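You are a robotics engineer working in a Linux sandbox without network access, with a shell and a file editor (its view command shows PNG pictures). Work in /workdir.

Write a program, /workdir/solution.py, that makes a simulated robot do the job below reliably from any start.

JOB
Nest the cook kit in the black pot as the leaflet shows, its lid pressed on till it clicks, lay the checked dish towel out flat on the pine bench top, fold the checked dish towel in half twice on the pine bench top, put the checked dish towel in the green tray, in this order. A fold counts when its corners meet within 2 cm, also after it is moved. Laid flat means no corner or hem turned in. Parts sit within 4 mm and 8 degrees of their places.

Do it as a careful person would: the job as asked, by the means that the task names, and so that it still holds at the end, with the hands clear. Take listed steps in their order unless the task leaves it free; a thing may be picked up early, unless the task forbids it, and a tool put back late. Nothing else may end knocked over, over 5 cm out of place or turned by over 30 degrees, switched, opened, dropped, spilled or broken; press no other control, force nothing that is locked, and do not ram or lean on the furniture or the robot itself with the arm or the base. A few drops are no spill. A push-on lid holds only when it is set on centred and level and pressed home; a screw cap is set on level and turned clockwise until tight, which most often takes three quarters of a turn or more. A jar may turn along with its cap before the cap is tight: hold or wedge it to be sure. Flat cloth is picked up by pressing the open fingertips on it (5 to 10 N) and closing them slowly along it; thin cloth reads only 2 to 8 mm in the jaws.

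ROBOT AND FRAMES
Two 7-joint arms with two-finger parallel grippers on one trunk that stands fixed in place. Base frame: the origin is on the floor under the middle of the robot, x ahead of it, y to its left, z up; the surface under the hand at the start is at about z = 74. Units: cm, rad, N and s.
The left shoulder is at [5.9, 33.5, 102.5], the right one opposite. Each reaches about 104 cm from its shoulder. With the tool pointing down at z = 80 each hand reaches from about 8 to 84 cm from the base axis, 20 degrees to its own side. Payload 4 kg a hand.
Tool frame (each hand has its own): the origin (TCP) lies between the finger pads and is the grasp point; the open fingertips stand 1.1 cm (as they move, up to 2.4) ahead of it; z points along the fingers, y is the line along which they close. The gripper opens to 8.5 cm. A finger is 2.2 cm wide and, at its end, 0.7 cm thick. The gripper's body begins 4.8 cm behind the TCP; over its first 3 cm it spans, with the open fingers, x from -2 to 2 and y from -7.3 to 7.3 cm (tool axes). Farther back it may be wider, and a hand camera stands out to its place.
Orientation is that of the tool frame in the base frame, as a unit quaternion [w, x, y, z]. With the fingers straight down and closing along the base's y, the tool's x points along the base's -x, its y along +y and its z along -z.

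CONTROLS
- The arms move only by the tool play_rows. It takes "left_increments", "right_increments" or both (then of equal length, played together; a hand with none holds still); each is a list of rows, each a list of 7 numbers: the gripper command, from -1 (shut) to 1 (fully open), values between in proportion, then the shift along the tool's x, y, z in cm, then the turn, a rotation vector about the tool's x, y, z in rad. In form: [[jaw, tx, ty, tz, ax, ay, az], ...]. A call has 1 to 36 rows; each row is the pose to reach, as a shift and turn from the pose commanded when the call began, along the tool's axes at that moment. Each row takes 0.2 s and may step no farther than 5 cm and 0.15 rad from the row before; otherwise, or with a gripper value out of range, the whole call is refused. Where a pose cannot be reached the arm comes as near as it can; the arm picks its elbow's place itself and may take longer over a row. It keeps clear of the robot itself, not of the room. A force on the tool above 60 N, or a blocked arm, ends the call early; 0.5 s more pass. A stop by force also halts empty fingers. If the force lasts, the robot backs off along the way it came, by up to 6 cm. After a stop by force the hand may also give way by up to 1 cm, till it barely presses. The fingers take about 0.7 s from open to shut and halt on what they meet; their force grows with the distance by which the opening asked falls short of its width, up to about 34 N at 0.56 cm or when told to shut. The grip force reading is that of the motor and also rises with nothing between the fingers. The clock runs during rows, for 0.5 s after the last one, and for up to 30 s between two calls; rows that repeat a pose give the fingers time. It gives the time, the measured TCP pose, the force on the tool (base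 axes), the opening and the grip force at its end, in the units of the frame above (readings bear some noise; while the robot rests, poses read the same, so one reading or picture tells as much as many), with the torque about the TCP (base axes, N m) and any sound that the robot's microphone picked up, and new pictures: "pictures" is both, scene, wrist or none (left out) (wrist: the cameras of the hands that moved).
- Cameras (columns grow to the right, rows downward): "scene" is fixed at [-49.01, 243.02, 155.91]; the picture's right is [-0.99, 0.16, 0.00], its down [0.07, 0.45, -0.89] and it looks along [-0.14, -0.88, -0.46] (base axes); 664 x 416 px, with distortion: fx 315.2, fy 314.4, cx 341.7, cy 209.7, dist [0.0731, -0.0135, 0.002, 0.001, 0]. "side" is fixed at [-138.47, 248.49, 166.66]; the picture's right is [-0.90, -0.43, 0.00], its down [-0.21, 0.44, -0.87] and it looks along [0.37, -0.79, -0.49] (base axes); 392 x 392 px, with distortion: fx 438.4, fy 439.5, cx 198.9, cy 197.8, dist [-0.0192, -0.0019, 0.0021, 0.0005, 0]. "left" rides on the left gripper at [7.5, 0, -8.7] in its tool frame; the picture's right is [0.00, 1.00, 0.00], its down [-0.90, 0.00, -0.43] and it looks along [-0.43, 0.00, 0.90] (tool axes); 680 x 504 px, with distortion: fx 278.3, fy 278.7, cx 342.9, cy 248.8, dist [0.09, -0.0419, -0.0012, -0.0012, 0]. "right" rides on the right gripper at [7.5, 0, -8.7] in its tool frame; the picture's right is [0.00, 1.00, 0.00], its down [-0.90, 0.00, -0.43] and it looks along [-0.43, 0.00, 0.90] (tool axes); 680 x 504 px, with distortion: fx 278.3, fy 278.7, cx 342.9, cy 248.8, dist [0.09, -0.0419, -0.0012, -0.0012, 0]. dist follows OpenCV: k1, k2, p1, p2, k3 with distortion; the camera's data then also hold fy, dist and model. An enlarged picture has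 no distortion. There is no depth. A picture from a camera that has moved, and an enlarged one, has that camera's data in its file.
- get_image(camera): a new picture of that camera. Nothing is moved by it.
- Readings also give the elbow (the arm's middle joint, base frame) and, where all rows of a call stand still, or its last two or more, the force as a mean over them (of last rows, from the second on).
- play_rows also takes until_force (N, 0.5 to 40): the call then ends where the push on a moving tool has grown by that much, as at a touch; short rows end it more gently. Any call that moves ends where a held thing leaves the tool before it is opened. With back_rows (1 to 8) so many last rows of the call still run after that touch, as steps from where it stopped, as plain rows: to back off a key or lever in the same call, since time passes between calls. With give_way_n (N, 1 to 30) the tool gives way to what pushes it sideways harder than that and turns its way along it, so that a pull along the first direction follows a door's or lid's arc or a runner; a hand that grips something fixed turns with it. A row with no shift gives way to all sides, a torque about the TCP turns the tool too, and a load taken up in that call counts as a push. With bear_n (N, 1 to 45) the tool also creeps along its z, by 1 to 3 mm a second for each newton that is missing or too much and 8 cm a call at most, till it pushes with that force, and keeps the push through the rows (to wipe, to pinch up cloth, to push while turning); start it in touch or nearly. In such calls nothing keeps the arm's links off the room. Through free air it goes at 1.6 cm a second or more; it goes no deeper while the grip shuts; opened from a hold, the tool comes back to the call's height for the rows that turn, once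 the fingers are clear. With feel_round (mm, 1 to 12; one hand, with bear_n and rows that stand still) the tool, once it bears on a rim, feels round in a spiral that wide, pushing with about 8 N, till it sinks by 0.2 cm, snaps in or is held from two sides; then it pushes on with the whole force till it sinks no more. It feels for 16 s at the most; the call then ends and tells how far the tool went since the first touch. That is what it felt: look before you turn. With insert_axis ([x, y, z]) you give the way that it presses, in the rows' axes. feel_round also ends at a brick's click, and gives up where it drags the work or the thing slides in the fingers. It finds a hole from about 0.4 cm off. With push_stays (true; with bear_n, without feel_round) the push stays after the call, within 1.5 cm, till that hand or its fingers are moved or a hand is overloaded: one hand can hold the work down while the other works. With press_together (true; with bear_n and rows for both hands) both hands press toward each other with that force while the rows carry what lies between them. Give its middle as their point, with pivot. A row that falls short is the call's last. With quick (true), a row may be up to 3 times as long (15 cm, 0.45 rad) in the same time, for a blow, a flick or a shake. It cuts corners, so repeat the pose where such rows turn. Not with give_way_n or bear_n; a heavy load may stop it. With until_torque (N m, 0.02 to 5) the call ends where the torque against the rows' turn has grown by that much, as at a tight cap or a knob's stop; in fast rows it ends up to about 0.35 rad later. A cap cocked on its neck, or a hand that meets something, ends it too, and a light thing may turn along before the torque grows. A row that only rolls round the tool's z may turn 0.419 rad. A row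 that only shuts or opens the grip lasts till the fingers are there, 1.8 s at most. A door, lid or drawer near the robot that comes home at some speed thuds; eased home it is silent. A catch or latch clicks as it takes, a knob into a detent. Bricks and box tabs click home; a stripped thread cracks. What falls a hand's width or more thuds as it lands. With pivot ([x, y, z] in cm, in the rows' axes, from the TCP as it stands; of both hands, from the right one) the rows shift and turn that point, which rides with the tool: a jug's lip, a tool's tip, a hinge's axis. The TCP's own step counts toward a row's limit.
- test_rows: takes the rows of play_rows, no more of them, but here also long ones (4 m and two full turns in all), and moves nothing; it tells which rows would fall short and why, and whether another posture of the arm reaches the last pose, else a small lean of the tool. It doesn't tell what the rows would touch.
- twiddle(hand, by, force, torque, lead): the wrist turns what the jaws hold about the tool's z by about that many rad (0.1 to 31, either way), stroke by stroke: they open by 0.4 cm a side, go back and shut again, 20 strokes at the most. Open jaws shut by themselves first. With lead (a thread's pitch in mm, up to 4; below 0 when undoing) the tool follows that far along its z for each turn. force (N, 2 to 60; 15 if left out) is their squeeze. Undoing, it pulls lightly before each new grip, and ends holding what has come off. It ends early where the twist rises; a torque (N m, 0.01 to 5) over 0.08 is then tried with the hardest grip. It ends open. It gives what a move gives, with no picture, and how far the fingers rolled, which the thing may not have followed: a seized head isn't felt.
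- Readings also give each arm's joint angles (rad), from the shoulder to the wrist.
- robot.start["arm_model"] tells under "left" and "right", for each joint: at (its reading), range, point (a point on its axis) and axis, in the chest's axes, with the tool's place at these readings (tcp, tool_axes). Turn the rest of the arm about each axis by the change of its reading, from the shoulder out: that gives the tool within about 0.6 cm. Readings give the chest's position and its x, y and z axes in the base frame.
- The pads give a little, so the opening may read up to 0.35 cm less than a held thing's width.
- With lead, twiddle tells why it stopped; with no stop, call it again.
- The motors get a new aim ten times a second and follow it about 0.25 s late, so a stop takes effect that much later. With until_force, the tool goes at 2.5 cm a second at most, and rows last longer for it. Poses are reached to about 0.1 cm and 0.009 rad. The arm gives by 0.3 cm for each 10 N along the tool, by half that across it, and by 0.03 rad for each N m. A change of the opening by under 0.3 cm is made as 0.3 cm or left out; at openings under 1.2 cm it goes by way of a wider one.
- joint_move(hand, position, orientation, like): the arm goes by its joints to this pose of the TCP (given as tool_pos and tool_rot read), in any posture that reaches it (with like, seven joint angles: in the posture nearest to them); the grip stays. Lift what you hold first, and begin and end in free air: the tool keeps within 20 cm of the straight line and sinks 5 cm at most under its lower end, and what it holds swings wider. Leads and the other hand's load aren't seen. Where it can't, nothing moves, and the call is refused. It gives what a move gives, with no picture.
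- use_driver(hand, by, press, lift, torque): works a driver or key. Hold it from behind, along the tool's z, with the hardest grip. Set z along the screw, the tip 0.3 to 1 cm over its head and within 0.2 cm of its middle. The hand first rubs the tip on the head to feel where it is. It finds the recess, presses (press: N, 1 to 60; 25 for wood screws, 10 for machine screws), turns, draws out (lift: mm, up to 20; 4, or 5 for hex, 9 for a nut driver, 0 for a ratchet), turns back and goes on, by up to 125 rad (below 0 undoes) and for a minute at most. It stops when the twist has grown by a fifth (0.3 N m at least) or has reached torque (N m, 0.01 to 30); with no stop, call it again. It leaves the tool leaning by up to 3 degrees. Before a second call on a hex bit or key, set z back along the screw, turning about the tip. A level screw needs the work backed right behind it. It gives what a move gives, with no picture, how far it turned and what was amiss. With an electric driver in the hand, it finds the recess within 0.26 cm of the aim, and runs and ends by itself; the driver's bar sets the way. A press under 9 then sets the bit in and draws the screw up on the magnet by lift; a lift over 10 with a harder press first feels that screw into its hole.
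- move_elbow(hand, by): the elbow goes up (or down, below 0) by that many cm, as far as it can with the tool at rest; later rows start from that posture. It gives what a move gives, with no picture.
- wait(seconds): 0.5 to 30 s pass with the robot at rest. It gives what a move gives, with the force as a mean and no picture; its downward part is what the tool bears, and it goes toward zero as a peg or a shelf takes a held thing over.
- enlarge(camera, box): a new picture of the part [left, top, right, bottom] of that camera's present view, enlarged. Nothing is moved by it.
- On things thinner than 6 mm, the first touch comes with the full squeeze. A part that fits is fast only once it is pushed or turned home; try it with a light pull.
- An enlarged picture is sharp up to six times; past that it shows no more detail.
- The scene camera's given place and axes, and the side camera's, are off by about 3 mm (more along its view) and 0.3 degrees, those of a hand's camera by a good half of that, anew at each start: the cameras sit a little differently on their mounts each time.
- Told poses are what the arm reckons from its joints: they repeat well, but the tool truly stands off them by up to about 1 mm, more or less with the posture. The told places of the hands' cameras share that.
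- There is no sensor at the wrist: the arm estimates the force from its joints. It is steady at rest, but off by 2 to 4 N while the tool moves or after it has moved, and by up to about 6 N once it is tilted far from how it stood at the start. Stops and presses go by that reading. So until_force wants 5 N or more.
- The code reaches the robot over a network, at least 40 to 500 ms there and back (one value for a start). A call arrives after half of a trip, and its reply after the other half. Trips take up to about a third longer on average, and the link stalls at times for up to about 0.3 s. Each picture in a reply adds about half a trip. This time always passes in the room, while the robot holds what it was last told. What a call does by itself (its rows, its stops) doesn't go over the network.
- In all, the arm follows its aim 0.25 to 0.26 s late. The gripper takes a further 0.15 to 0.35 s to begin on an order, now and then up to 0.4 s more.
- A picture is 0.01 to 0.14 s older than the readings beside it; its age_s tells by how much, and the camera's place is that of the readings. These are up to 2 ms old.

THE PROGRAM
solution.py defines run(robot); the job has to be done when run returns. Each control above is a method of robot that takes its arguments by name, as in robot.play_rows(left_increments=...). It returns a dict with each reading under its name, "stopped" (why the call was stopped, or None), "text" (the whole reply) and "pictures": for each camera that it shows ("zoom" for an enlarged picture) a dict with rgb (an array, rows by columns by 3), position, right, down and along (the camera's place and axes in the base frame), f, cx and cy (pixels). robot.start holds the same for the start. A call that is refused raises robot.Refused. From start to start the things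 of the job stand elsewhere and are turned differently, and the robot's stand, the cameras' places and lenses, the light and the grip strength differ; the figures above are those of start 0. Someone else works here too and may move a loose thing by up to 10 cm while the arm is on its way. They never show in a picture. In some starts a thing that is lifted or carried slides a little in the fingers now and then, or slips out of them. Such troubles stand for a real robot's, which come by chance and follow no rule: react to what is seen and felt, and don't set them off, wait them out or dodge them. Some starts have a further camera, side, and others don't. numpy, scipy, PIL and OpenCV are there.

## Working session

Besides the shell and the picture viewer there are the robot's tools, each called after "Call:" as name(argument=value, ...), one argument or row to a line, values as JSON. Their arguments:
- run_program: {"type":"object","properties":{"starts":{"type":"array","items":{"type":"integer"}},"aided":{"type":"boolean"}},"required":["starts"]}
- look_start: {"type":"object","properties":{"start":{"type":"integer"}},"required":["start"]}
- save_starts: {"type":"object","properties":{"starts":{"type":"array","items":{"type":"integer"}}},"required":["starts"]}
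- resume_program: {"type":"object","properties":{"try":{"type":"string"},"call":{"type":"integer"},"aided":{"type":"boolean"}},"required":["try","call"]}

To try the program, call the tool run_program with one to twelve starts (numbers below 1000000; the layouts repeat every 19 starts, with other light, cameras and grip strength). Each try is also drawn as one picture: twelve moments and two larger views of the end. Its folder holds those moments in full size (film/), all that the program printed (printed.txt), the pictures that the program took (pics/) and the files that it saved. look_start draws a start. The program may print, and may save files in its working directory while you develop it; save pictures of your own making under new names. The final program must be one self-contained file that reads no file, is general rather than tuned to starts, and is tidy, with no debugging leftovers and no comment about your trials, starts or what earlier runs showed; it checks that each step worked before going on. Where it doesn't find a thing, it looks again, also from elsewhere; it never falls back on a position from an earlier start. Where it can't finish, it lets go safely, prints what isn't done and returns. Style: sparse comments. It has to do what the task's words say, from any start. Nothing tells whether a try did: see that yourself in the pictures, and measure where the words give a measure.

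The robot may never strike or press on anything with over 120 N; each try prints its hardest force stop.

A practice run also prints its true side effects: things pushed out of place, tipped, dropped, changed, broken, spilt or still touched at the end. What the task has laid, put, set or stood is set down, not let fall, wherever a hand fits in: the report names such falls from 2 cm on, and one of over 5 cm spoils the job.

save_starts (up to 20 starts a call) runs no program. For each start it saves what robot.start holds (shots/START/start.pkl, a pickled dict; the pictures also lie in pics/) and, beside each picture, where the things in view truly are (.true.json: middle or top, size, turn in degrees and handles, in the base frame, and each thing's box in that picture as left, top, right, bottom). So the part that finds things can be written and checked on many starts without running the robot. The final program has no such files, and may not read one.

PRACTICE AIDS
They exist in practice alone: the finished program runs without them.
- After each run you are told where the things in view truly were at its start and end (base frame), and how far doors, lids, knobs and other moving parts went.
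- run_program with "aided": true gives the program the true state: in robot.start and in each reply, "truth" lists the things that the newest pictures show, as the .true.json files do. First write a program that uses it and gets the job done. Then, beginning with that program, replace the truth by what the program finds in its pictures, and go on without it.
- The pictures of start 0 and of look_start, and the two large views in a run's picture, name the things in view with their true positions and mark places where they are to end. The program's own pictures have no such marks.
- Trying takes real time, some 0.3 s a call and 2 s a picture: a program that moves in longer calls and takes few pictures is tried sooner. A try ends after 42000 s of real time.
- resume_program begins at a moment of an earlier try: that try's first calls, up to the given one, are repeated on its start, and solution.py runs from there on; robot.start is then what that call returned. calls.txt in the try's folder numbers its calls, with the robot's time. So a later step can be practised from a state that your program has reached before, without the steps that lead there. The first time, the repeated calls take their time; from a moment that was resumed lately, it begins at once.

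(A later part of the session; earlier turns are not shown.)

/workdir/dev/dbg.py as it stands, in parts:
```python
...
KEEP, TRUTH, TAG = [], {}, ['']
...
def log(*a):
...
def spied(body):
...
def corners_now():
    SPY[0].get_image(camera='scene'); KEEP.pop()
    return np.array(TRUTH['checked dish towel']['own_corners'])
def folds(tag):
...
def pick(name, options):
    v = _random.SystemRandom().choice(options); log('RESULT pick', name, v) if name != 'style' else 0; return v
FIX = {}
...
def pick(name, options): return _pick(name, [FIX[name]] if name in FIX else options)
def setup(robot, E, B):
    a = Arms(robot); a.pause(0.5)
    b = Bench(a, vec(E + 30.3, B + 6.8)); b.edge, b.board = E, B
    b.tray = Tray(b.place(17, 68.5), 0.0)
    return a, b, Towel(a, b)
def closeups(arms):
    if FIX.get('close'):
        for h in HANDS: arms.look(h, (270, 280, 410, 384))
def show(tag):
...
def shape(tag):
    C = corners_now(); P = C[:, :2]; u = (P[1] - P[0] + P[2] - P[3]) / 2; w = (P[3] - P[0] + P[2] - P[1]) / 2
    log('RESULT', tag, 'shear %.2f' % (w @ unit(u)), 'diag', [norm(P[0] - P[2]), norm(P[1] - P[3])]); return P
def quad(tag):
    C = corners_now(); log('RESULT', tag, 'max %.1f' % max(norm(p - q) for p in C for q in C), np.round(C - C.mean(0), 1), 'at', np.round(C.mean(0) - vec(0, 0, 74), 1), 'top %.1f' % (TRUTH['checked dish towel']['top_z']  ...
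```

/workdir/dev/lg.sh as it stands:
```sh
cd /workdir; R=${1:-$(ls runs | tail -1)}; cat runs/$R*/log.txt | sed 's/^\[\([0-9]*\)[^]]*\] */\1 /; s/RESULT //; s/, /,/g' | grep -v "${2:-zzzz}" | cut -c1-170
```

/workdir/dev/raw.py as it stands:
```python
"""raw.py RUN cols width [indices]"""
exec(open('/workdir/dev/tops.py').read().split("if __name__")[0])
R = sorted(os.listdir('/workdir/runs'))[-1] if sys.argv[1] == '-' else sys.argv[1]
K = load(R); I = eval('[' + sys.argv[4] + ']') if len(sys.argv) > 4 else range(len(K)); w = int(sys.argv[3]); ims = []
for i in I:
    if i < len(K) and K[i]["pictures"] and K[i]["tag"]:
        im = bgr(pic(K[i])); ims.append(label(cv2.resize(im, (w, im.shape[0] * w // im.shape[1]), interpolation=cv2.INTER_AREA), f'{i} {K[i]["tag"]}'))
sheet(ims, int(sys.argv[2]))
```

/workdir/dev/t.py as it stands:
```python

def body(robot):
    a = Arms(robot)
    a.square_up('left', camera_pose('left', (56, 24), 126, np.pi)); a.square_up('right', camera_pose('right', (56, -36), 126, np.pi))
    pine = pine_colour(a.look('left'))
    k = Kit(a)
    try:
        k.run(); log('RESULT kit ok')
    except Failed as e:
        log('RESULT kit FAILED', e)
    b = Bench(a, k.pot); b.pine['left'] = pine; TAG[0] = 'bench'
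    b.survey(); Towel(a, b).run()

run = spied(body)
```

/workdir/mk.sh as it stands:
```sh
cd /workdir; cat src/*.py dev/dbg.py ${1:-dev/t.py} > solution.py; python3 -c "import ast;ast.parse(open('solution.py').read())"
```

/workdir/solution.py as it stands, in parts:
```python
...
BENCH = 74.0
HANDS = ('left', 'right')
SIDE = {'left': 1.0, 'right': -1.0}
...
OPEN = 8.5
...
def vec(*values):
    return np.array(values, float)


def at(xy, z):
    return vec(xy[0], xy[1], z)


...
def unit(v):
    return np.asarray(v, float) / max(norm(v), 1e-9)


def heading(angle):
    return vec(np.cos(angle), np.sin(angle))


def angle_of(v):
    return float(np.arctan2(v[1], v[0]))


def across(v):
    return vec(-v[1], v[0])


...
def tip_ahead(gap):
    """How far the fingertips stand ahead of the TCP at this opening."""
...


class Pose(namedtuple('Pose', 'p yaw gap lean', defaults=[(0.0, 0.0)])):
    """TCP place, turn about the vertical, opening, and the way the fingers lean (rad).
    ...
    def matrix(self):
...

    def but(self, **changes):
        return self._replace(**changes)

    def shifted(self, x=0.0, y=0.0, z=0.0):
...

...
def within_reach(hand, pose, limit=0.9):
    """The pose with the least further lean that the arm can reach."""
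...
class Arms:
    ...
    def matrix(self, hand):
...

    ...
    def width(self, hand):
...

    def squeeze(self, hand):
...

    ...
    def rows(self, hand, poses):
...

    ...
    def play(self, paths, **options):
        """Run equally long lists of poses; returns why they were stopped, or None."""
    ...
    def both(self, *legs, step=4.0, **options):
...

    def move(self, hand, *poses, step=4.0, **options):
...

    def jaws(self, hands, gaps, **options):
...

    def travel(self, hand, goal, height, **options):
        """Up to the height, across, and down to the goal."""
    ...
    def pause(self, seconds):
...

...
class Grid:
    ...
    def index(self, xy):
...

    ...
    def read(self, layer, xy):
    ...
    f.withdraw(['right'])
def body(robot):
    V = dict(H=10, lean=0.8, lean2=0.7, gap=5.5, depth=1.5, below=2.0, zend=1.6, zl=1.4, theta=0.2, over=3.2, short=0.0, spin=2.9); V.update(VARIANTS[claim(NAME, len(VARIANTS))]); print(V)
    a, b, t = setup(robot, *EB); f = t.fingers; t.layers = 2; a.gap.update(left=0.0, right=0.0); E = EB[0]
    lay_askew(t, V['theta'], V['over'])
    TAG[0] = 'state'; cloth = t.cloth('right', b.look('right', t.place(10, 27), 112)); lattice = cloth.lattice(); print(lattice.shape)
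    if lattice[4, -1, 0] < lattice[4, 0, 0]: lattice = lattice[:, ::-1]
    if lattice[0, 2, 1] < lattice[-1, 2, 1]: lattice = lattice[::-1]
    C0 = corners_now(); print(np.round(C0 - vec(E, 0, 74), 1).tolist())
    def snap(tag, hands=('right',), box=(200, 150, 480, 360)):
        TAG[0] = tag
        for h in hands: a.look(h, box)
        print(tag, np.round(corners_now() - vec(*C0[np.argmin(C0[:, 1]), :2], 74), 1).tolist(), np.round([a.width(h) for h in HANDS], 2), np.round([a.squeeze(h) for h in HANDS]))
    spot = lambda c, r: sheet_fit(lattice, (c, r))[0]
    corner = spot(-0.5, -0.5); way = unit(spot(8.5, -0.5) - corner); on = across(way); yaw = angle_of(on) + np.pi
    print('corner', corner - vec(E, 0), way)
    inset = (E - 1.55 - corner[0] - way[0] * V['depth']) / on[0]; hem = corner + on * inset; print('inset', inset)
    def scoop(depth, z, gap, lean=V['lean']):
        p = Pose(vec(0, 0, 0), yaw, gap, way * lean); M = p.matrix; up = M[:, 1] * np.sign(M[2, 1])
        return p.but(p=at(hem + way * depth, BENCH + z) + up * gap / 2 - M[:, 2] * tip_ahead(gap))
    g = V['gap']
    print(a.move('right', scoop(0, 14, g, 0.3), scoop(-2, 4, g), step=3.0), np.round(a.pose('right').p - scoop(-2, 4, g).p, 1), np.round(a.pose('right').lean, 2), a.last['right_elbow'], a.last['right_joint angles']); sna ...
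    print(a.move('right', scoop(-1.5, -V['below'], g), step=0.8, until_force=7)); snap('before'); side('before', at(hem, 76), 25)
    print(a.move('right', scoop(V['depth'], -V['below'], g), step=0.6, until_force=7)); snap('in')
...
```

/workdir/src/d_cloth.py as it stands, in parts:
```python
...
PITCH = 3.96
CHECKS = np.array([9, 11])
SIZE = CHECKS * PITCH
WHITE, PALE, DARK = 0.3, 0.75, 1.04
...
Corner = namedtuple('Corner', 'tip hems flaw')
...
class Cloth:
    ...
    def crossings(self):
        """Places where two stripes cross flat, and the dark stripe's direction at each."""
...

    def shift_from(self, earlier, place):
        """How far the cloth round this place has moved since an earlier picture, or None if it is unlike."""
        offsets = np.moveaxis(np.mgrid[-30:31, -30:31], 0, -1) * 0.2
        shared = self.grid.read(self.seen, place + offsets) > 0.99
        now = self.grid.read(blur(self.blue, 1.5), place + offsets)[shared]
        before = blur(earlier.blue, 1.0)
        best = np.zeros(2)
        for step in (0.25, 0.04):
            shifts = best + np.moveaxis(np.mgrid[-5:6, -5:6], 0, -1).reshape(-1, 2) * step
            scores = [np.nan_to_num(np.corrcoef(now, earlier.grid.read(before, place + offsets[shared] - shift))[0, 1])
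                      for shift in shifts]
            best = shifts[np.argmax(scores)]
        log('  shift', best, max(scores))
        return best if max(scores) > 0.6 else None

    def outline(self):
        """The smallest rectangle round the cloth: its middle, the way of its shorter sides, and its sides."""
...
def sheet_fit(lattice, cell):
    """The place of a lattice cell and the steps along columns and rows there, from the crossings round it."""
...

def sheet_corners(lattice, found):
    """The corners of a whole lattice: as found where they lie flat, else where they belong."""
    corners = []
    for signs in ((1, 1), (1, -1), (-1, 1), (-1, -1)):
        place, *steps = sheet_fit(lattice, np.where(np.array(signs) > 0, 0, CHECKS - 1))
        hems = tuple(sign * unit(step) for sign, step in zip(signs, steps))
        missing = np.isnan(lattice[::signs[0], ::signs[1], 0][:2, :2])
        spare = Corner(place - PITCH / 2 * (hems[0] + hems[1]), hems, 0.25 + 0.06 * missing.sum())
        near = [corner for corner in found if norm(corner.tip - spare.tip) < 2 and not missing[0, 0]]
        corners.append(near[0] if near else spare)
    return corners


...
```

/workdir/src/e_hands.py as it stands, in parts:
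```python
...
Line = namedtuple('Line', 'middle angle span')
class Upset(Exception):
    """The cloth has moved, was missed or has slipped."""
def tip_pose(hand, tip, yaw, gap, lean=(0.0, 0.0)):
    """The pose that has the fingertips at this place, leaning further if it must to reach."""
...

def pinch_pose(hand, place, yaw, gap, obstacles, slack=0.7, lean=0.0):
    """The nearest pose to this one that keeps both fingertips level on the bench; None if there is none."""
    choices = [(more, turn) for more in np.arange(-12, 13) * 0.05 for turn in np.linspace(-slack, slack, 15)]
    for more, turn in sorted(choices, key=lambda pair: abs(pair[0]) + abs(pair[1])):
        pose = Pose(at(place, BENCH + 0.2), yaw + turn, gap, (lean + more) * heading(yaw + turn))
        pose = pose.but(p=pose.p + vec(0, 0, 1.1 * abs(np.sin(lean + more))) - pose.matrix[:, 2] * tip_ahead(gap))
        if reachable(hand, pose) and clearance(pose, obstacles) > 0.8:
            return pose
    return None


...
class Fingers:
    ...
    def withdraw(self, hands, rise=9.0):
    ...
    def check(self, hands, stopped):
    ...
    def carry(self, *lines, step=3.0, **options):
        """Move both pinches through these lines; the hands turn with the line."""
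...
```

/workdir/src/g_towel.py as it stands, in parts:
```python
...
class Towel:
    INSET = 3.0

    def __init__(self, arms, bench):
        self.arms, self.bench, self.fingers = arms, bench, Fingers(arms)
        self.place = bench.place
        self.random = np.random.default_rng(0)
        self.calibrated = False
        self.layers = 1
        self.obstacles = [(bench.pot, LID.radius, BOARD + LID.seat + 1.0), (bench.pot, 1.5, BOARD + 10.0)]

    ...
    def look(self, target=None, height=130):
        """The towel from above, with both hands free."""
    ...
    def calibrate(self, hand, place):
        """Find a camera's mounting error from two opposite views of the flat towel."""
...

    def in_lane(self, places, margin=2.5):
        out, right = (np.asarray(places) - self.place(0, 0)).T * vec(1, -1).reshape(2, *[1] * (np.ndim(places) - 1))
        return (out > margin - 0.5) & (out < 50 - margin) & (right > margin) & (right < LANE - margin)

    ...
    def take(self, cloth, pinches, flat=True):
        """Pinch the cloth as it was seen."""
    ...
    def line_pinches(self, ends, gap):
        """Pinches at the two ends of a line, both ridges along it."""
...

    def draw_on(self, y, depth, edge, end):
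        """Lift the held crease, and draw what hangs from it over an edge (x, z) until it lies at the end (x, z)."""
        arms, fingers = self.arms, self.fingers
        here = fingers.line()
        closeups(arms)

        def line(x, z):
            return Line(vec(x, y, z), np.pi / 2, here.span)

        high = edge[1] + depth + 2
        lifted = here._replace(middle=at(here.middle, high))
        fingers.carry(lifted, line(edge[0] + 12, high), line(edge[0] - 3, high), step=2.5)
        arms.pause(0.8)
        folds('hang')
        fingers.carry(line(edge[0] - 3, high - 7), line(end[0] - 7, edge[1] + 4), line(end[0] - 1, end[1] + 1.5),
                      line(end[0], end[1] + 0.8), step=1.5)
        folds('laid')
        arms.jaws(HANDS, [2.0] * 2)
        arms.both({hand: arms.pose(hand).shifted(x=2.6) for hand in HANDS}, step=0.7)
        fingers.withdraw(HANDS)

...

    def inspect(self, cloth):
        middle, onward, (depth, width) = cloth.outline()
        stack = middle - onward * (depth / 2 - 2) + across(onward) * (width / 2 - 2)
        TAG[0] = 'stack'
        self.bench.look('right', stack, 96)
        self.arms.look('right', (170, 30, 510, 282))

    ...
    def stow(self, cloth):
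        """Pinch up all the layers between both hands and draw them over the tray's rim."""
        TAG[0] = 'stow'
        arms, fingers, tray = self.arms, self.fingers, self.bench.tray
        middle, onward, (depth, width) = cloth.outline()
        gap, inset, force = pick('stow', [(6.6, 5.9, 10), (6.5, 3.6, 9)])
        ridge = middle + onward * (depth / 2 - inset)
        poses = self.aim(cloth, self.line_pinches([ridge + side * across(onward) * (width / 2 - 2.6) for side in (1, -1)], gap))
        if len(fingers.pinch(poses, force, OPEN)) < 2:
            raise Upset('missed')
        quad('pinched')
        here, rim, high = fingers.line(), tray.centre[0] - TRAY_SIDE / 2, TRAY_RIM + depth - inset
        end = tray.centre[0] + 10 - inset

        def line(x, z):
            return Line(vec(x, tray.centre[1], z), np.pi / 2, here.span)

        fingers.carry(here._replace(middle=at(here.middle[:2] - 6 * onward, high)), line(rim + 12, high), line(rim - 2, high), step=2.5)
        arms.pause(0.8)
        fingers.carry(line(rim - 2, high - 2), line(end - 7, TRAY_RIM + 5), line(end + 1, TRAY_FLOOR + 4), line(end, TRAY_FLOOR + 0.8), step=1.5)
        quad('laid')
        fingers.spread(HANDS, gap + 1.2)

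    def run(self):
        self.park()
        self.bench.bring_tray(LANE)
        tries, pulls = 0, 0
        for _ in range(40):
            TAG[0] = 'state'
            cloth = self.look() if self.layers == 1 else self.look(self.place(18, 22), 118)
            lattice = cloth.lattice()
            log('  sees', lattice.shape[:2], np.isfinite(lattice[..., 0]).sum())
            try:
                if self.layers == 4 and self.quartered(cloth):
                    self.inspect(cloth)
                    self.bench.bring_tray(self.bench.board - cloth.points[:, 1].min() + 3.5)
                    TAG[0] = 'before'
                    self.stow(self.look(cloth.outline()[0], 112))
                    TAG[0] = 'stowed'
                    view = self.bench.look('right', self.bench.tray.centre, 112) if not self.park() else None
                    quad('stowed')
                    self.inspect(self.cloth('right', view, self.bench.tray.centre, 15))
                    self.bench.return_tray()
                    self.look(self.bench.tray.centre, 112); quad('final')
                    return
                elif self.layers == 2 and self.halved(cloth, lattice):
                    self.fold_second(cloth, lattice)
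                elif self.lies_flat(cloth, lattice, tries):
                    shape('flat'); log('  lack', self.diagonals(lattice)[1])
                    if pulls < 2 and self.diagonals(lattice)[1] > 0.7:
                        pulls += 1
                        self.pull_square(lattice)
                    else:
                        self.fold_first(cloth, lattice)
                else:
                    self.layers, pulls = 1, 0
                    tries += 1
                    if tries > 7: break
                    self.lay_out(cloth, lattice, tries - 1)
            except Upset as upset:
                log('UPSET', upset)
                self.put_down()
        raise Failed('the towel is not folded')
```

```bash
cd /workdir && cp -r src dev/src_072 && python - <<'EOF'
s=open('src/g_towel.py').read()
a=s.index('    def draw_on(self'); b=s.index('    def inspect(self')
new='''    def flatten_crease(self, hand, onward):
        """Let go of a standing crease and tip it over."""
        self.arms.jaws([hand], [2.0] * 2)
        self.arms.move(hand, self.arms.pose(hand).shifted(*onward * 2.6), step=0.7)
        self.fingers.withdraw([hand])

    def fold_first(self, cloth, lattice):
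        """Lift the towel by its middle line and draw it on askew, so that one corner juts over the bench's edge.

        The left hand keeps its end of the crease.
        """
        TAG[0] = 'fold1'
        arms, fingers, edge, onward = self.arms, self.fingers, self.bench.edge, heading(self.SKEW)
        self.take(cloth, self.line_pinches([sheet_fit(lattice, (column, 5))[0] for column in (0, 8)], pick('gap1', [4.0, 4.8])))
        here, high = fingers.line(), BENCH + SIZE[1] / 2 + 2
        end = vec(edge - self.OVERHANG + onward @ (SIZE[1] / 2 - 1.5, SIZE[0] / 2), self.left_limit - 22.5)

        def line(back, z, turn=0.0):
            return Line(at(end - back * onward, z), np.pi / 2 + turn, here.span)

        off = (end[0] - edge + 3) / onward[0]
        fingers.carry(here._replace(middle=at(here.middle, high)), line(off - 15, high), line(off, high), step=2.5)
        arms.pause(0.8)
        folds('hang')
        fingers.carry(line(off, high - 7), *[line(back, BENCH + rise, self.SKEW) for back, rise in ((7, 4), (1, 1.5), (0, 0.8))], step=1.5)
        self.layers = 2
        self.flatten_crease('right', onward)

    def halved(self):
        """The corner that juts out, if the towel lies in two neat layers."""
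        TAG[0] = 'halved'
        cloth = self.cloth('right', self.bench.look('right', vec(self.bench.edge + 10, self.left_limit - 27), 112))
        lattice = facing(cloth.lattice())
        folds('fold1')
        if lattice.shape[0] != CHECKS[0] or lattice.shape[1] < 5 or np.isnan(lattice[:, :4, 0]).sum() > 4:
            raise Upset('not halved')
        juts = [cloth.jut(lattice[:, :4]), cloth.jut(lattice[::-1, :4]), cloth.jut(lattice.swapaxes(0, 1))]
        log('RESULT juts', juts)
        place, right, onward = sheet_fit(lattice, (0, 0.5))
        tip = place - unit(right) * (PITCH / 2 + juts[0]) - onward
        if max(juts) > 1.5 or not 2.0 < self.bench.edge - tip[0] < 6:
            raise Upset('not halved')
        return Corner(tip, (unit(lattice[-2, 1] - lattice[1, 1]), unit(onward)), 0.0)

    def grip_corner(self, corner):
        """Slip a finger under both layers of the jutting corner and grip them; returns how far from the near hem."""
        arms, (right, onward) = self.arms, corner.hems
        for clear in (0.45, 0.9, 1.3):
            inset = (self.bench.edge - 1.1 - clear - corner.tip[0] - right[0] * self.BITE) / onward[0]

            def pose(depth, rise, gap=6.0, lean=0.8):
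                lower_tip = at(corner.tip + onward * inset + right * depth, BENCH + rise)
                return finger_pose(lower_tip, angle_of(right) + 1.5 * np.pi, gap, right * lean)

            arms.move('right', pose(0, 12, lean=0.3), pose(-1.2, 2), step=3.0)
            if arms.move('right', pose(-1.2, -2.7), pose(self.BITE, -2.7), step=0.6, until_force=8):
                arms.move('right', pose(-1.5, -1), pose(-1.5, 3), step=1.0)
                continue
            arms.play({'right': [pose(self.BITE, rise) for rise in (-2.0, -1.3, -0.6)]
                       + [pose(self.BITE + t, 1.6 * t - 0.6, 6 - 6 * t) for t in np.minimum(np.arange(1, 12) / 7, 1)]})
            log('RESULT corner grip', inset, arms.width('right'), arms.squeeze('right'))
            if arms.width('right') > 0.19:
                return inset
            break
        raise Upset('missed')

    def resting_corner(self, near):
        """The near right corner of the half that lies on the bench, seen past the half that is held up."""
        TAG[0] = 'rest'
        cloth = self.cloth('right', self.arms.look('right'), near + vec(5, 3), 14)
        lattice = facing(cloth.lattice())[::-1]
        if min(lattice.shape[:2]) < 2:
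            raise Upset('not in view')
        place, left, onward = sheet_fit(lattice, (0, 0))
        found = np.flatnonzero(np.isfinite(lattice[0, :, 0]))
        onward = unit(lattice[0, found[-1]] - lattice[0, found[0]]) if len(found) > 2 else unit(onward)
        jut = cloth.jut(lattice)
        log('RESULT rest', lattice.shape[:2], jut, place - near)
        return Corner(place - unit(left) * (PITCH / 2 + jut) - onward * PITCH / 2, (across(onward), onward), 0.0)

    def fold_second(self):
        """Turn the left half over like a page, by its corner and by its end of the crease."""
        arms, fingers = self.arms, self.fingers
        corner = self.halved()
        inset = self.grip_corner(corner)
        onward = corner.hems[1]
        span = (fingers.tip('left') - fingers.tip('right'))[:2] @ onward
        spin = arms.pose('left').yaw - angle_of(onward)

        def hands(place, rise, onward, lean, turned, step=1.5):
            """The right fingertips at this place, and the left ones along the hem from it."""
            yaw, left = angle_of(onward), across(onward)
            far = place + onward * span + left * pick('lead', [0.0]) * turned
            return {'right': tip_pose('right', at(place, BENCH + rise), yaw + np.pi, 0.0, -left * lean),
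                    'left': tip_pose('left', at(far, BENCH + rise - 0.2), yaw + spin + 2.9 * turned, 0.0)}

        def turn(*legs, step=1.5):
            fingers.check(HANDS, arms.both(*legs, step=step))

        square, fold = vec(1, 0), vec(self.bench.edge + 5.5, self.left_limit - 6)
        turn(hands(fingers.tip('right')[:2] + vec(2, 0), 8, onward, 0.7, 0.1), hands(fold + vec(0, 3), 16, square, 0.5, 0.3),
             hands(fold - vec(0, 9), 15, square, 0.1, 0.45), hands(fold - vec(0, 14), 12, square, 0.0, 0.5))
        quad('mid')
        rest = self.resting_corner(fold - vec(inset + 1, 23))
        (left, onward) = rest.hems
        end = rest.tip + onward * (inset - pick('dx', [0.0])) + left * pick('short', [2.3])
        log('RESULT aim', rest.tip, onward, 'true', corners_now()[np.argsort(corners_now()[:, 2])[:2], :2])
        turn(hands(end + 6 * left, 8, onward, -0.3, 0.75), hands(end + 2 * left, 3.6, onward, -0.7, 0.95),
             hands(end, 1.6, onward, -0.7, 1.0), step=1.0)
        quad('down'); closeups(arms)
        self.flatten_crease('left', onward)
        quad('left off'); closeups(arms)
        here = arms.pose('right')
        arms.play({'right': [finger_pose(fingers.tip('right'), here.yaw, gap, here.lean) for gap in (1.0, 2.0, 2.0, 2.0)]})
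        arms.move('right', arms.pose('right').shifted(*-3 * left), step=0.7)
        fingers.withdraw(['right'])
        self.layers = 4

    def quartered(self, cloth):
        quad('quartered'); log('  outline', cloth.outline()[2])
        return abs(cloth.outline()[2] - SIZE / 2).max() < 4

'''
s=s[:a]+new+s[b:]
s=s.replace("    INSET = 3.0\n","    INSET, SKEW, OVERHANG, BITE = 3.0, 0.2, 3.7, 1.4\n")
s=s.replace("        self.place = bench.place\n","        self.place = bench.place\n        self.left_limit = min(bench.board, 4.0)\n")
open('src/g_towel.py','w').write(s)

s=open('src/e_hands.py').read()
s=s.replace('''def pinch_pose(''','''def finger_pose(lower_tip, yaw, gap, lean):
    """The leaning pose that has the tip of the lower finger at this place."""
    pose = Pose(lower_tip, yaw, gap, lean)
    _, closing, ahead = pose.matrix.T
    return pose.but(p=lower_tip + closing * np.sign(closing[2]) * gap / 2 - ahead * tip_ahead(gap))


def pinch_pose(''')
open('src/e_hands.py','w').write(s)

s=open('src/d_cloth.py').read()
s=s.replace('''    def shift_from(''','''    def jut(self, rows):
        """How far any layer's stripes reach past the hem that belongs to the first of these rows of crossings."""
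        steps, reaches = np.arange(0.8, 6.0, 0.05), []
        for end, before in zip(rows[0], rows[1]):
            if np.isfinite(end + before).all():
                way = unit(end - before)
                spots = end + steps[:, None, None] * way + np.outer(np.linspace(-1.5, 1.5, 13), across(way))
                blue = self.grid.read(self.blue, spots).max(1)
                reaches.append(steps[blue > (WHITE + blue[0]) / 2].max(initial=0.0))
        return float(np.median(reaches or [0.0])) - PITCH / 2

    def shift_from(''')
s=s.replace('''def sheet_corners(''','''def facing(lattice):
    """The lattice of a folded towel with its columns from left to right and its rows from near to far."""
    if min(lattice.shape[:2]) < 2:
        return lattice
    _, right, onward = sheet_fit(lattice, np.array(lattice.shape[:2]) / 2)
    return lattice[::-1 if right[1] > 0 else 1, ::-1 if onward[0] < 0 else 1]


def sheet_corners(''')
open('src/d_cloth.py','w').write(s)

open('dev/t_v3.py','w').write('''
def body(robot):
    FIX.update(close=1)
    a, b, t = setup(robot, 21.75, 2.0); fingers = t.fingers; a.gap.update(left=0.0, right=0.0); self = t
    edge, onward = b.edge, heading(t.SKEW); here = fingers.line(); high = here.middle[2]
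    end = vec(edge - self.OVERHANG + onward @ (SIZE[1] / 2 - 1.5, SIZE[0] / 2), self.left_limit - 22.5)
    def line(back, z, turn=0.0): return Line(at(end - back * onward, z), np.pi / 2 + turn, here.span)
    off = (end[0] - edge + 3) / onward[0]
    fingers.carry(line(off, high - 7), *[line(back, BENCH + rise, self.SKEW) for back, rise in ((7, 4), (1, 1.5), (0, 0.8))], step=1.5)
    self.layers = 2
    self.flatten_crease('right', onward)
    t.fold_second()
    TAG[0] = 'end'; t.look(t.place(14, 18), 108); a.look('right', (170, 0, 510, 252)); quad('end')
run = spied(body)
''')
s=open('dev/dbg.py').read()
s=s.replace("a.look(h, (270, 280, 410, 384))","XX").replace("arms.look(h, (270, 280, 410, 384))","arms.look(h, (200, 150, 480, 360))")
open('dev/dbg.py','w').write(s)
EOF
sh mk.sh dev/t_v3.py; python -c "import ast;ast.parse(open('solution.py').read())"
```

```text
(no output)
```

Call:
resume_program(
  try="072_start120",
  call=222,
  aided=true,
)

```text
start 120: the program ran to its end; ended at 509 s after 15 calls; force stops 0; side effects: camp tray was pushed out of place; camp towel is still touched; picture: runs/102_start120/film.png
truly, at the start (base frame, cm): windscreen ring middle [52.2, 21.5, 77.7], turned -166.0 degrees; brass dish middle [29.2, 27.1, 75.9], turned 143.0 degrees; purple can stove middle [41.5, 24.5, 77.2], turned -90.0 degrees; orange flame cover middle [41.3, 7.5, 76.7], turned -90.0 degrees; white fuel measure middle [40.5, 16.2, 75.7], turned -90.0 degrees; billy lid middle [31.3, 10.0, 76.3], turned -90.0 degrees; checked dish towel middle [52.2, -15.7, 76.6], its own corners [[53.8, -29.5, 74.1], [48.5, -17.7, 74.1], [58.5, -6.3, 74.1], [48.2, -20.0, 77.8]], 16% lying open; pine bench top top [61.5, -20.5, 74.0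], turned 90.0 degrees; camp tray top [43.7, -54.5, 74.4], turned -82.0 degrees; black billy pot middle [52.3, 8.8, 78.8], turned -90.0 degrees; cook kit board middle [42.5, 16.0, 75.0], turned -90.0 degrees; green tray middle [43.7, -54.5, 75.5], turned -82.0 degrees; cook kit leaflet middle [88.7, -26.8, 87.3], turned -91.0 degrees
truly, at the end (base frame, cm): billy lid middle [52.6, 8.7, 83.4], turned -90.0 degrees; checked dish towel middle [36.8, -17.0, 77.6], its own corners [[26.3, -24.5, 74.1], [26.2, -17.9, 88.1], [25.7, -18.0, 88.7], [26.2, -23.8, 74.2]], 22% lying open; pine bench top top [61.5, -20.5, 74.0], turned 90.0 degrees; black billy pot middle [52.6, 8.7, 78.8], turned -90.0 degrees; cook kit board middle [42.5, 16.0, 75.0], turned -90.0 degrees; cook kit leaflet middle [88.7, -26.8, 87.3], turned -91.0 degrees
<run_path>.Upset: not in view
```

```bash
cd /workdir; python dev/raw.py - 4 400; sh dev/lg.sh - 2>/dev/null; sh dev/lg.sh "" pick
```

```text
8 fold1 bottom-top L [0.5,-0.3,-0.1] R [0.3,-0.7,-0.1]
8 juts [-0.13,0.2,-0.1]
11 corner grip 1.88 0.24 30.70
14 mid max 16.0 [[0.2,-3.4,-7.2],[0.1,3.2,6.8],[-0.4,3.1,7.4],[0.1,-2.8,-7.1]] at [26.1,-21.0,7.3] top 14.7
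15 Traceback (most recent call last):
  File "solution.py",line 1740,in run
    body(SPY[0])
    ~~~~^^^^^^^^
  File "solution.py",line 1846,in body
    t.fold_second()
    ~~~~~~~~~~~~~^^
  File "solution.py",line 1611,in fold_second
    rest = self.resting_corner(fold - vec(inset + 1,23))
  File "solution.py",line 1580,in resting_corner
    raise Upset('not in view')
<run_path>.Upset: not in view
```

View /workdir/v/o.png

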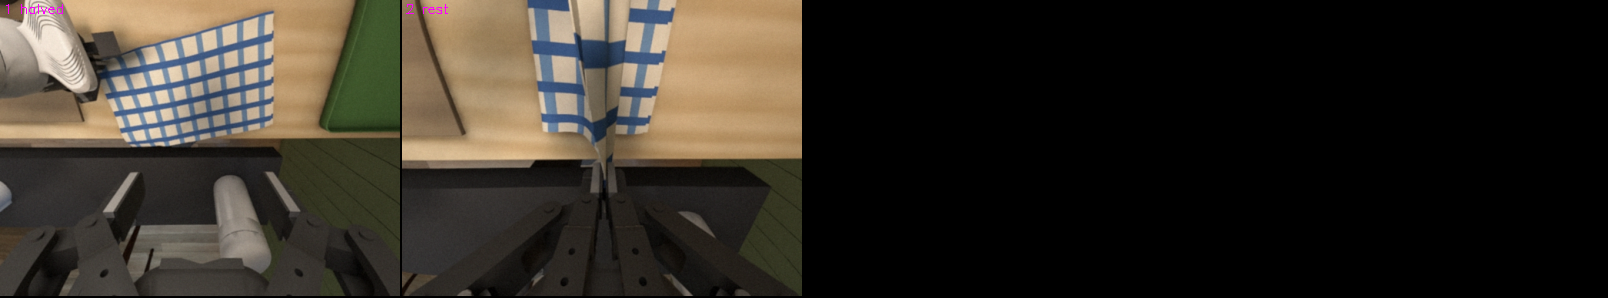

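```bash
cd /workdir && python - <<'EOF'
s=open('src/g_towel.py').read()
s=s.replace("hands(fold - vec(0, 9), 15, square, 0.1, 0.45), hands(fold - vec(0, 14), 12, square, 0.0, 0.5))","hands(fold - vec(0, 7), 15.5, square, 0.1, 0.45))")
s=s.replace("turn(hands(end + 6 * left, 8,","turn(hands(end + 10 * left, 12, onward, 0.0, 0.55), hands(end + 6 * left, 8,")
s=s.replace("fold - vec(inset + 1, 23)","fold - vec(inset - 1, 20)")
open('src/g_towel.py','w').write(s)
EOF
sh mk.sh dev/t_v3.py; python -c "import ast;ast.parse(open('solution.py').read())"
```

```text
(no output)
```

Call:
resume_program(
  try="072_start120",
  call=222,
  aided=true,
)

```text
start 120: the program ran to its end; ended at 542 s after 36 calls; force stops 0; side effects: camp tray was pushed out of place; picture: runs/103_start120/film.png
truly, at the start (base frame, cm): windscreen ring middle [52.2, 21.5, 77.7], turned -166.0 degrees; brass dish middle [29.2, 27.1, 75.9], turned 143.0 degrees; purple can stove middle [41.5, 24.5, 77.2], turned -90.0 degrees; orange flame cover middle [41.3, 7.5, 76.7], turned -90.0 degrees; white fuel measure middle [40.5, 16.2, 75.7], turned -90.0 degrees; billy lid middle [31.3, 10.0, 76.3], turned -90.0 degrees; checked dish towel middle [52.2, -15.7, 76.6], its own corners [[53.8, -29.5, 74.1], [48.5, -17.7, 74.1], [58.5, -6.3, 74.1], [48.2, -20.0, 77.8]], 16% lying open; pine bench top top [61.5, -20.5, 74.0], turned 90.0 degrees; camp tray top [43.7, -54.5, 74.4], turned -82.0 degrees; black billy pot middle [52.3, 8.8, 78.8], turned -90.0 degrees; cook kit board middle [42.5, 16.0, 75.0], turned -90.0 degrees; green tray middle [43.7, -54.5, 75.5], turned -82.0 degrees; cook kit leaflet middle [88.7, -26.8, 87.3], turned -91.0 degrees
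truly, at the end (base frame, cm): billy lid middle [52.6, 8.7, 83.4], turned -90.0 degrees; checked dish towel middle [37.5, -17.5, 74.5], its own corners [[26.5, -24.3, 74.1], [26.5, -24.1, 74.7], [26.1, -25.0, 74.2], [26.4, -23.7, 74.2]], 25% lying open; pine bench top top [61.5, -20.5, 74.0], turned 90.0 degrees; camp tray top [38.7, -66.5, 74.4], turned -90.0 degrees; cook kit board middle [42.5, 16.0, 75.0], turned -90.0 degrees; black billy pot middle [52.6, 8.7, 78.8], turned -90.0 degrees
```

```bash
cd /workdir; python dev/raw.py - 4 400; sh dev/lg.sh "" pick
```

```text
8 fold1 bottom-top L [0.5,-0.3,-0.1] R [0.3,-0.7,-0.1]
8 juts [-0.13,0.2,-0.13]
11 corner grip 1.89 0.24 30.70
14 mid max 22.7 [[0.3,-7.2,-8.8],[0.0,6.8,8.5],[-0.5,6.8,9.1],[0.2,-6.5,-8.7]] at [26.3,-17.6,8.9] top 18.0
15 rest [2.0,4.0] 0.25 [2.0,1.8]
17 aim [26.27,-24.28] [1.0,-0.07] true [[26.6,-24.8],[26.5,-24.1]]
20 down max 3.6 [[0.0,-0.8,-1.7],[0.3,0.6,1.4],[-0.2,0.2,1.8],[-0.2,-0.1,-1.6]] at [27.0,-23.8,1.8] top 3.6
26 left off max 3.5 [[0.0,-0.8,-1.5],[0.3,0.6,1.4],[-0.2,0.2,1.8],[-0.2,-0.1,-1.5]] at [26.8,-23.8,1.8] top 3.6
34 end towel 26,-24,0.1 26,-24,0.7 26,-25,0.2 26,-24,0.2 0.25 top 2.3 sides 0.6 0.6 1.1 1.3
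36 end max 1.3 [[0.1,-0.0,-0.2],[0.1,0.2,0.4],[-0.3,-0.7,-0.1],[0.0,0.6,-0.1]] at [26.4,-24.3,0.3] top 2.3
```

View /workdir/v/o.png

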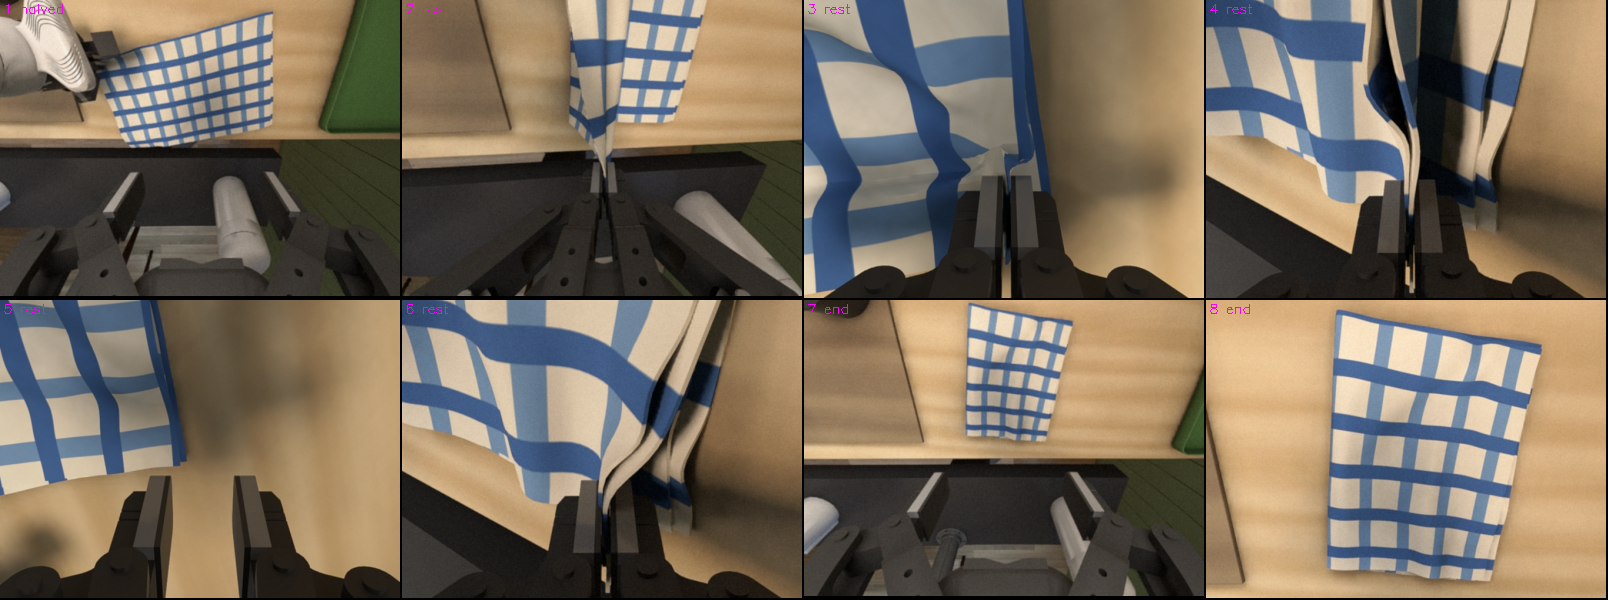

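```bash
cd /workdir && python - <<'EOF'
s=open('src/g_towel.py').read()
s=s.replace("jut = cloth.jut(lattice)\n","jut = cloth.jut(lattice[:, :2])\n")
s=s.replace("juts = [cloth.jut(lattice[:, :4]), cloth.jut(lattice[::-1, :4]),","juts = [cloth.jut(lattice[:, 1:3]), cloth.jut(lattice[::-1, :2]),")
s=s.replace("left * pick('short', [2.3])","left * 2.6").replace("(inset - pick('dx', [0.0]))","inset").replace(" + left * pick('lead', [0.0]) * turned","")
s=s.replace("        quad('down'); closeups(arms)\n","").replace("        quad('left off'); closeups(arms)\n","").replace("        quad('mid')\n","").replace("        folds('hang')\n","")
s=s.replace("gap, inset, force = pick('stow', [(6.6, 5.9, 10), (6.5, 3.6, 9)])","gap, inset, force = 6.6, 5.9, 10\n        onward = onward * np.sign(onward[1])")
s=s.replace('''                elif self.layers == 2 and self.halved(cloth, lattice):
                    self.fold_second(cloth, lattice)
''','')
s=s.replace('''                        self.fold_first(cloth, lattice)
''','''                        self.calibrate_both()
                        self.fold_first(cloth, lattice)
                        self.fold_second()
''')
s=s.replace('''    def in_lane(''','''    def calibrate_both(self):
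        if not self.calibrated:
            self.calibrated = True
            for hand in HANDS[::-1]:
                self.calibrate(hand, self.place(18, 26 - 12 * SIDE[hand]))
                self.fingers.withdraw([hand], 12)
                self.arms.travel(hand, within_reach(hand, Pose(at(self.place(18, 26 - 26 * SIDE[hand]), 100), np.pi, OPEN)), 96)
            log('mounts', self.arms.mount['left'], self.arms.mount['right'])

    def in_lane(''')
s=s.replace("stack = middle - onward * (depth / 2 - 2) + across(onward) * (width / 2 - 2)","onward = onward * np.sign(onward @ (1, 1))\n        stack = middle - onward * (depth / 2 - 2) + across(onward) * (width / 2 - 2)")
s=s.replace("self.look(self.place(18, 22), 118)","self.look(vec(self.bench.edge + 15, self.left_limit - 19), 112)")
open('src/g_towel.py','w').write(s)
s=open('src/d_cloth.py').read()
s=s.replace("return float(np.median(reaches or [0.0])) - PITCH / 2","return float(np.median(reaches or [0.0])) + 0.12 - PITCH / 2")
open('src/d_cloth.py','w').write(s)
EOF
sh mk.sh; python -c "import ast;ast.parse(open('solution.py').read())"; grep -n "def run" -A45 src/g_towel.py | head -60
```

```text
447:    def run(self):
448-        self.park()
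449-        self.bench.bring_tray(LANE)
450-        tries, pulls = 0, 0
451-        for _ in range(40):
452-            TAG[0] = 'state'
453-            cloth = self.look() if self.layers == 1 else self.look(vec(self.bench.edge + 15, self.left_limit - 19), 112)
454-            lattice = cloth.lattice()
455-            log('  sees', lattice.shape[:2], np.isfinite(lattice[..., 0]).sum())
456-            try:
457-                if self.layers == 4 and self.quartered(cloth):
458-                    self.inspect(cloth)
459-                    self.bench.bring_tray(self.bench.board - cloth.points[:, 1].min() + 3.5)
460-                    TAG[0] = 'before'
461-                    self.stow(self.look(cloth.outline()[0], 112))
462-                    TAG[0] = 'stowed'
463-                    view = self.bench.look('right', self.bench.tray.centre, 112) if not self.park() else None
464-                    quad('stowed')
465-                    self.inspect(self.cloth('right', view, self.bench.tray.centre, 15))
466-                    self.bench.return_tray()
467-                    self.look(self.bench.tray.centre, 112); quad('final')
468-                    return
469-                elif self.lies_flat(cloth, lattice, tries):
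470-                    shape('flat'); log('  lack', self.diagonals(lattice)[1])
471-                    if pulls < 2 and self.diagonals(lattice)[1] > 0.7:
472-                        pulls += 1
473-                        self.pull_square(lattice)
474-                    else:
475-                        self.calibrate_both()
476-                        self.fold_first(cloth, lattice)
477-                        self.fold_second()
478-                else:
479-                    self.layers, pulls = 1, 0
480-                    tries += 1
481-                    if tries > 7: break
482-                    self.lay_out(cloth, lattice, tries - 1)
483-            except Upset as upset:
484-                log('UPSET', upset)
485-                self.put_down()
486-        raise Failed('the towel is not folded')
```

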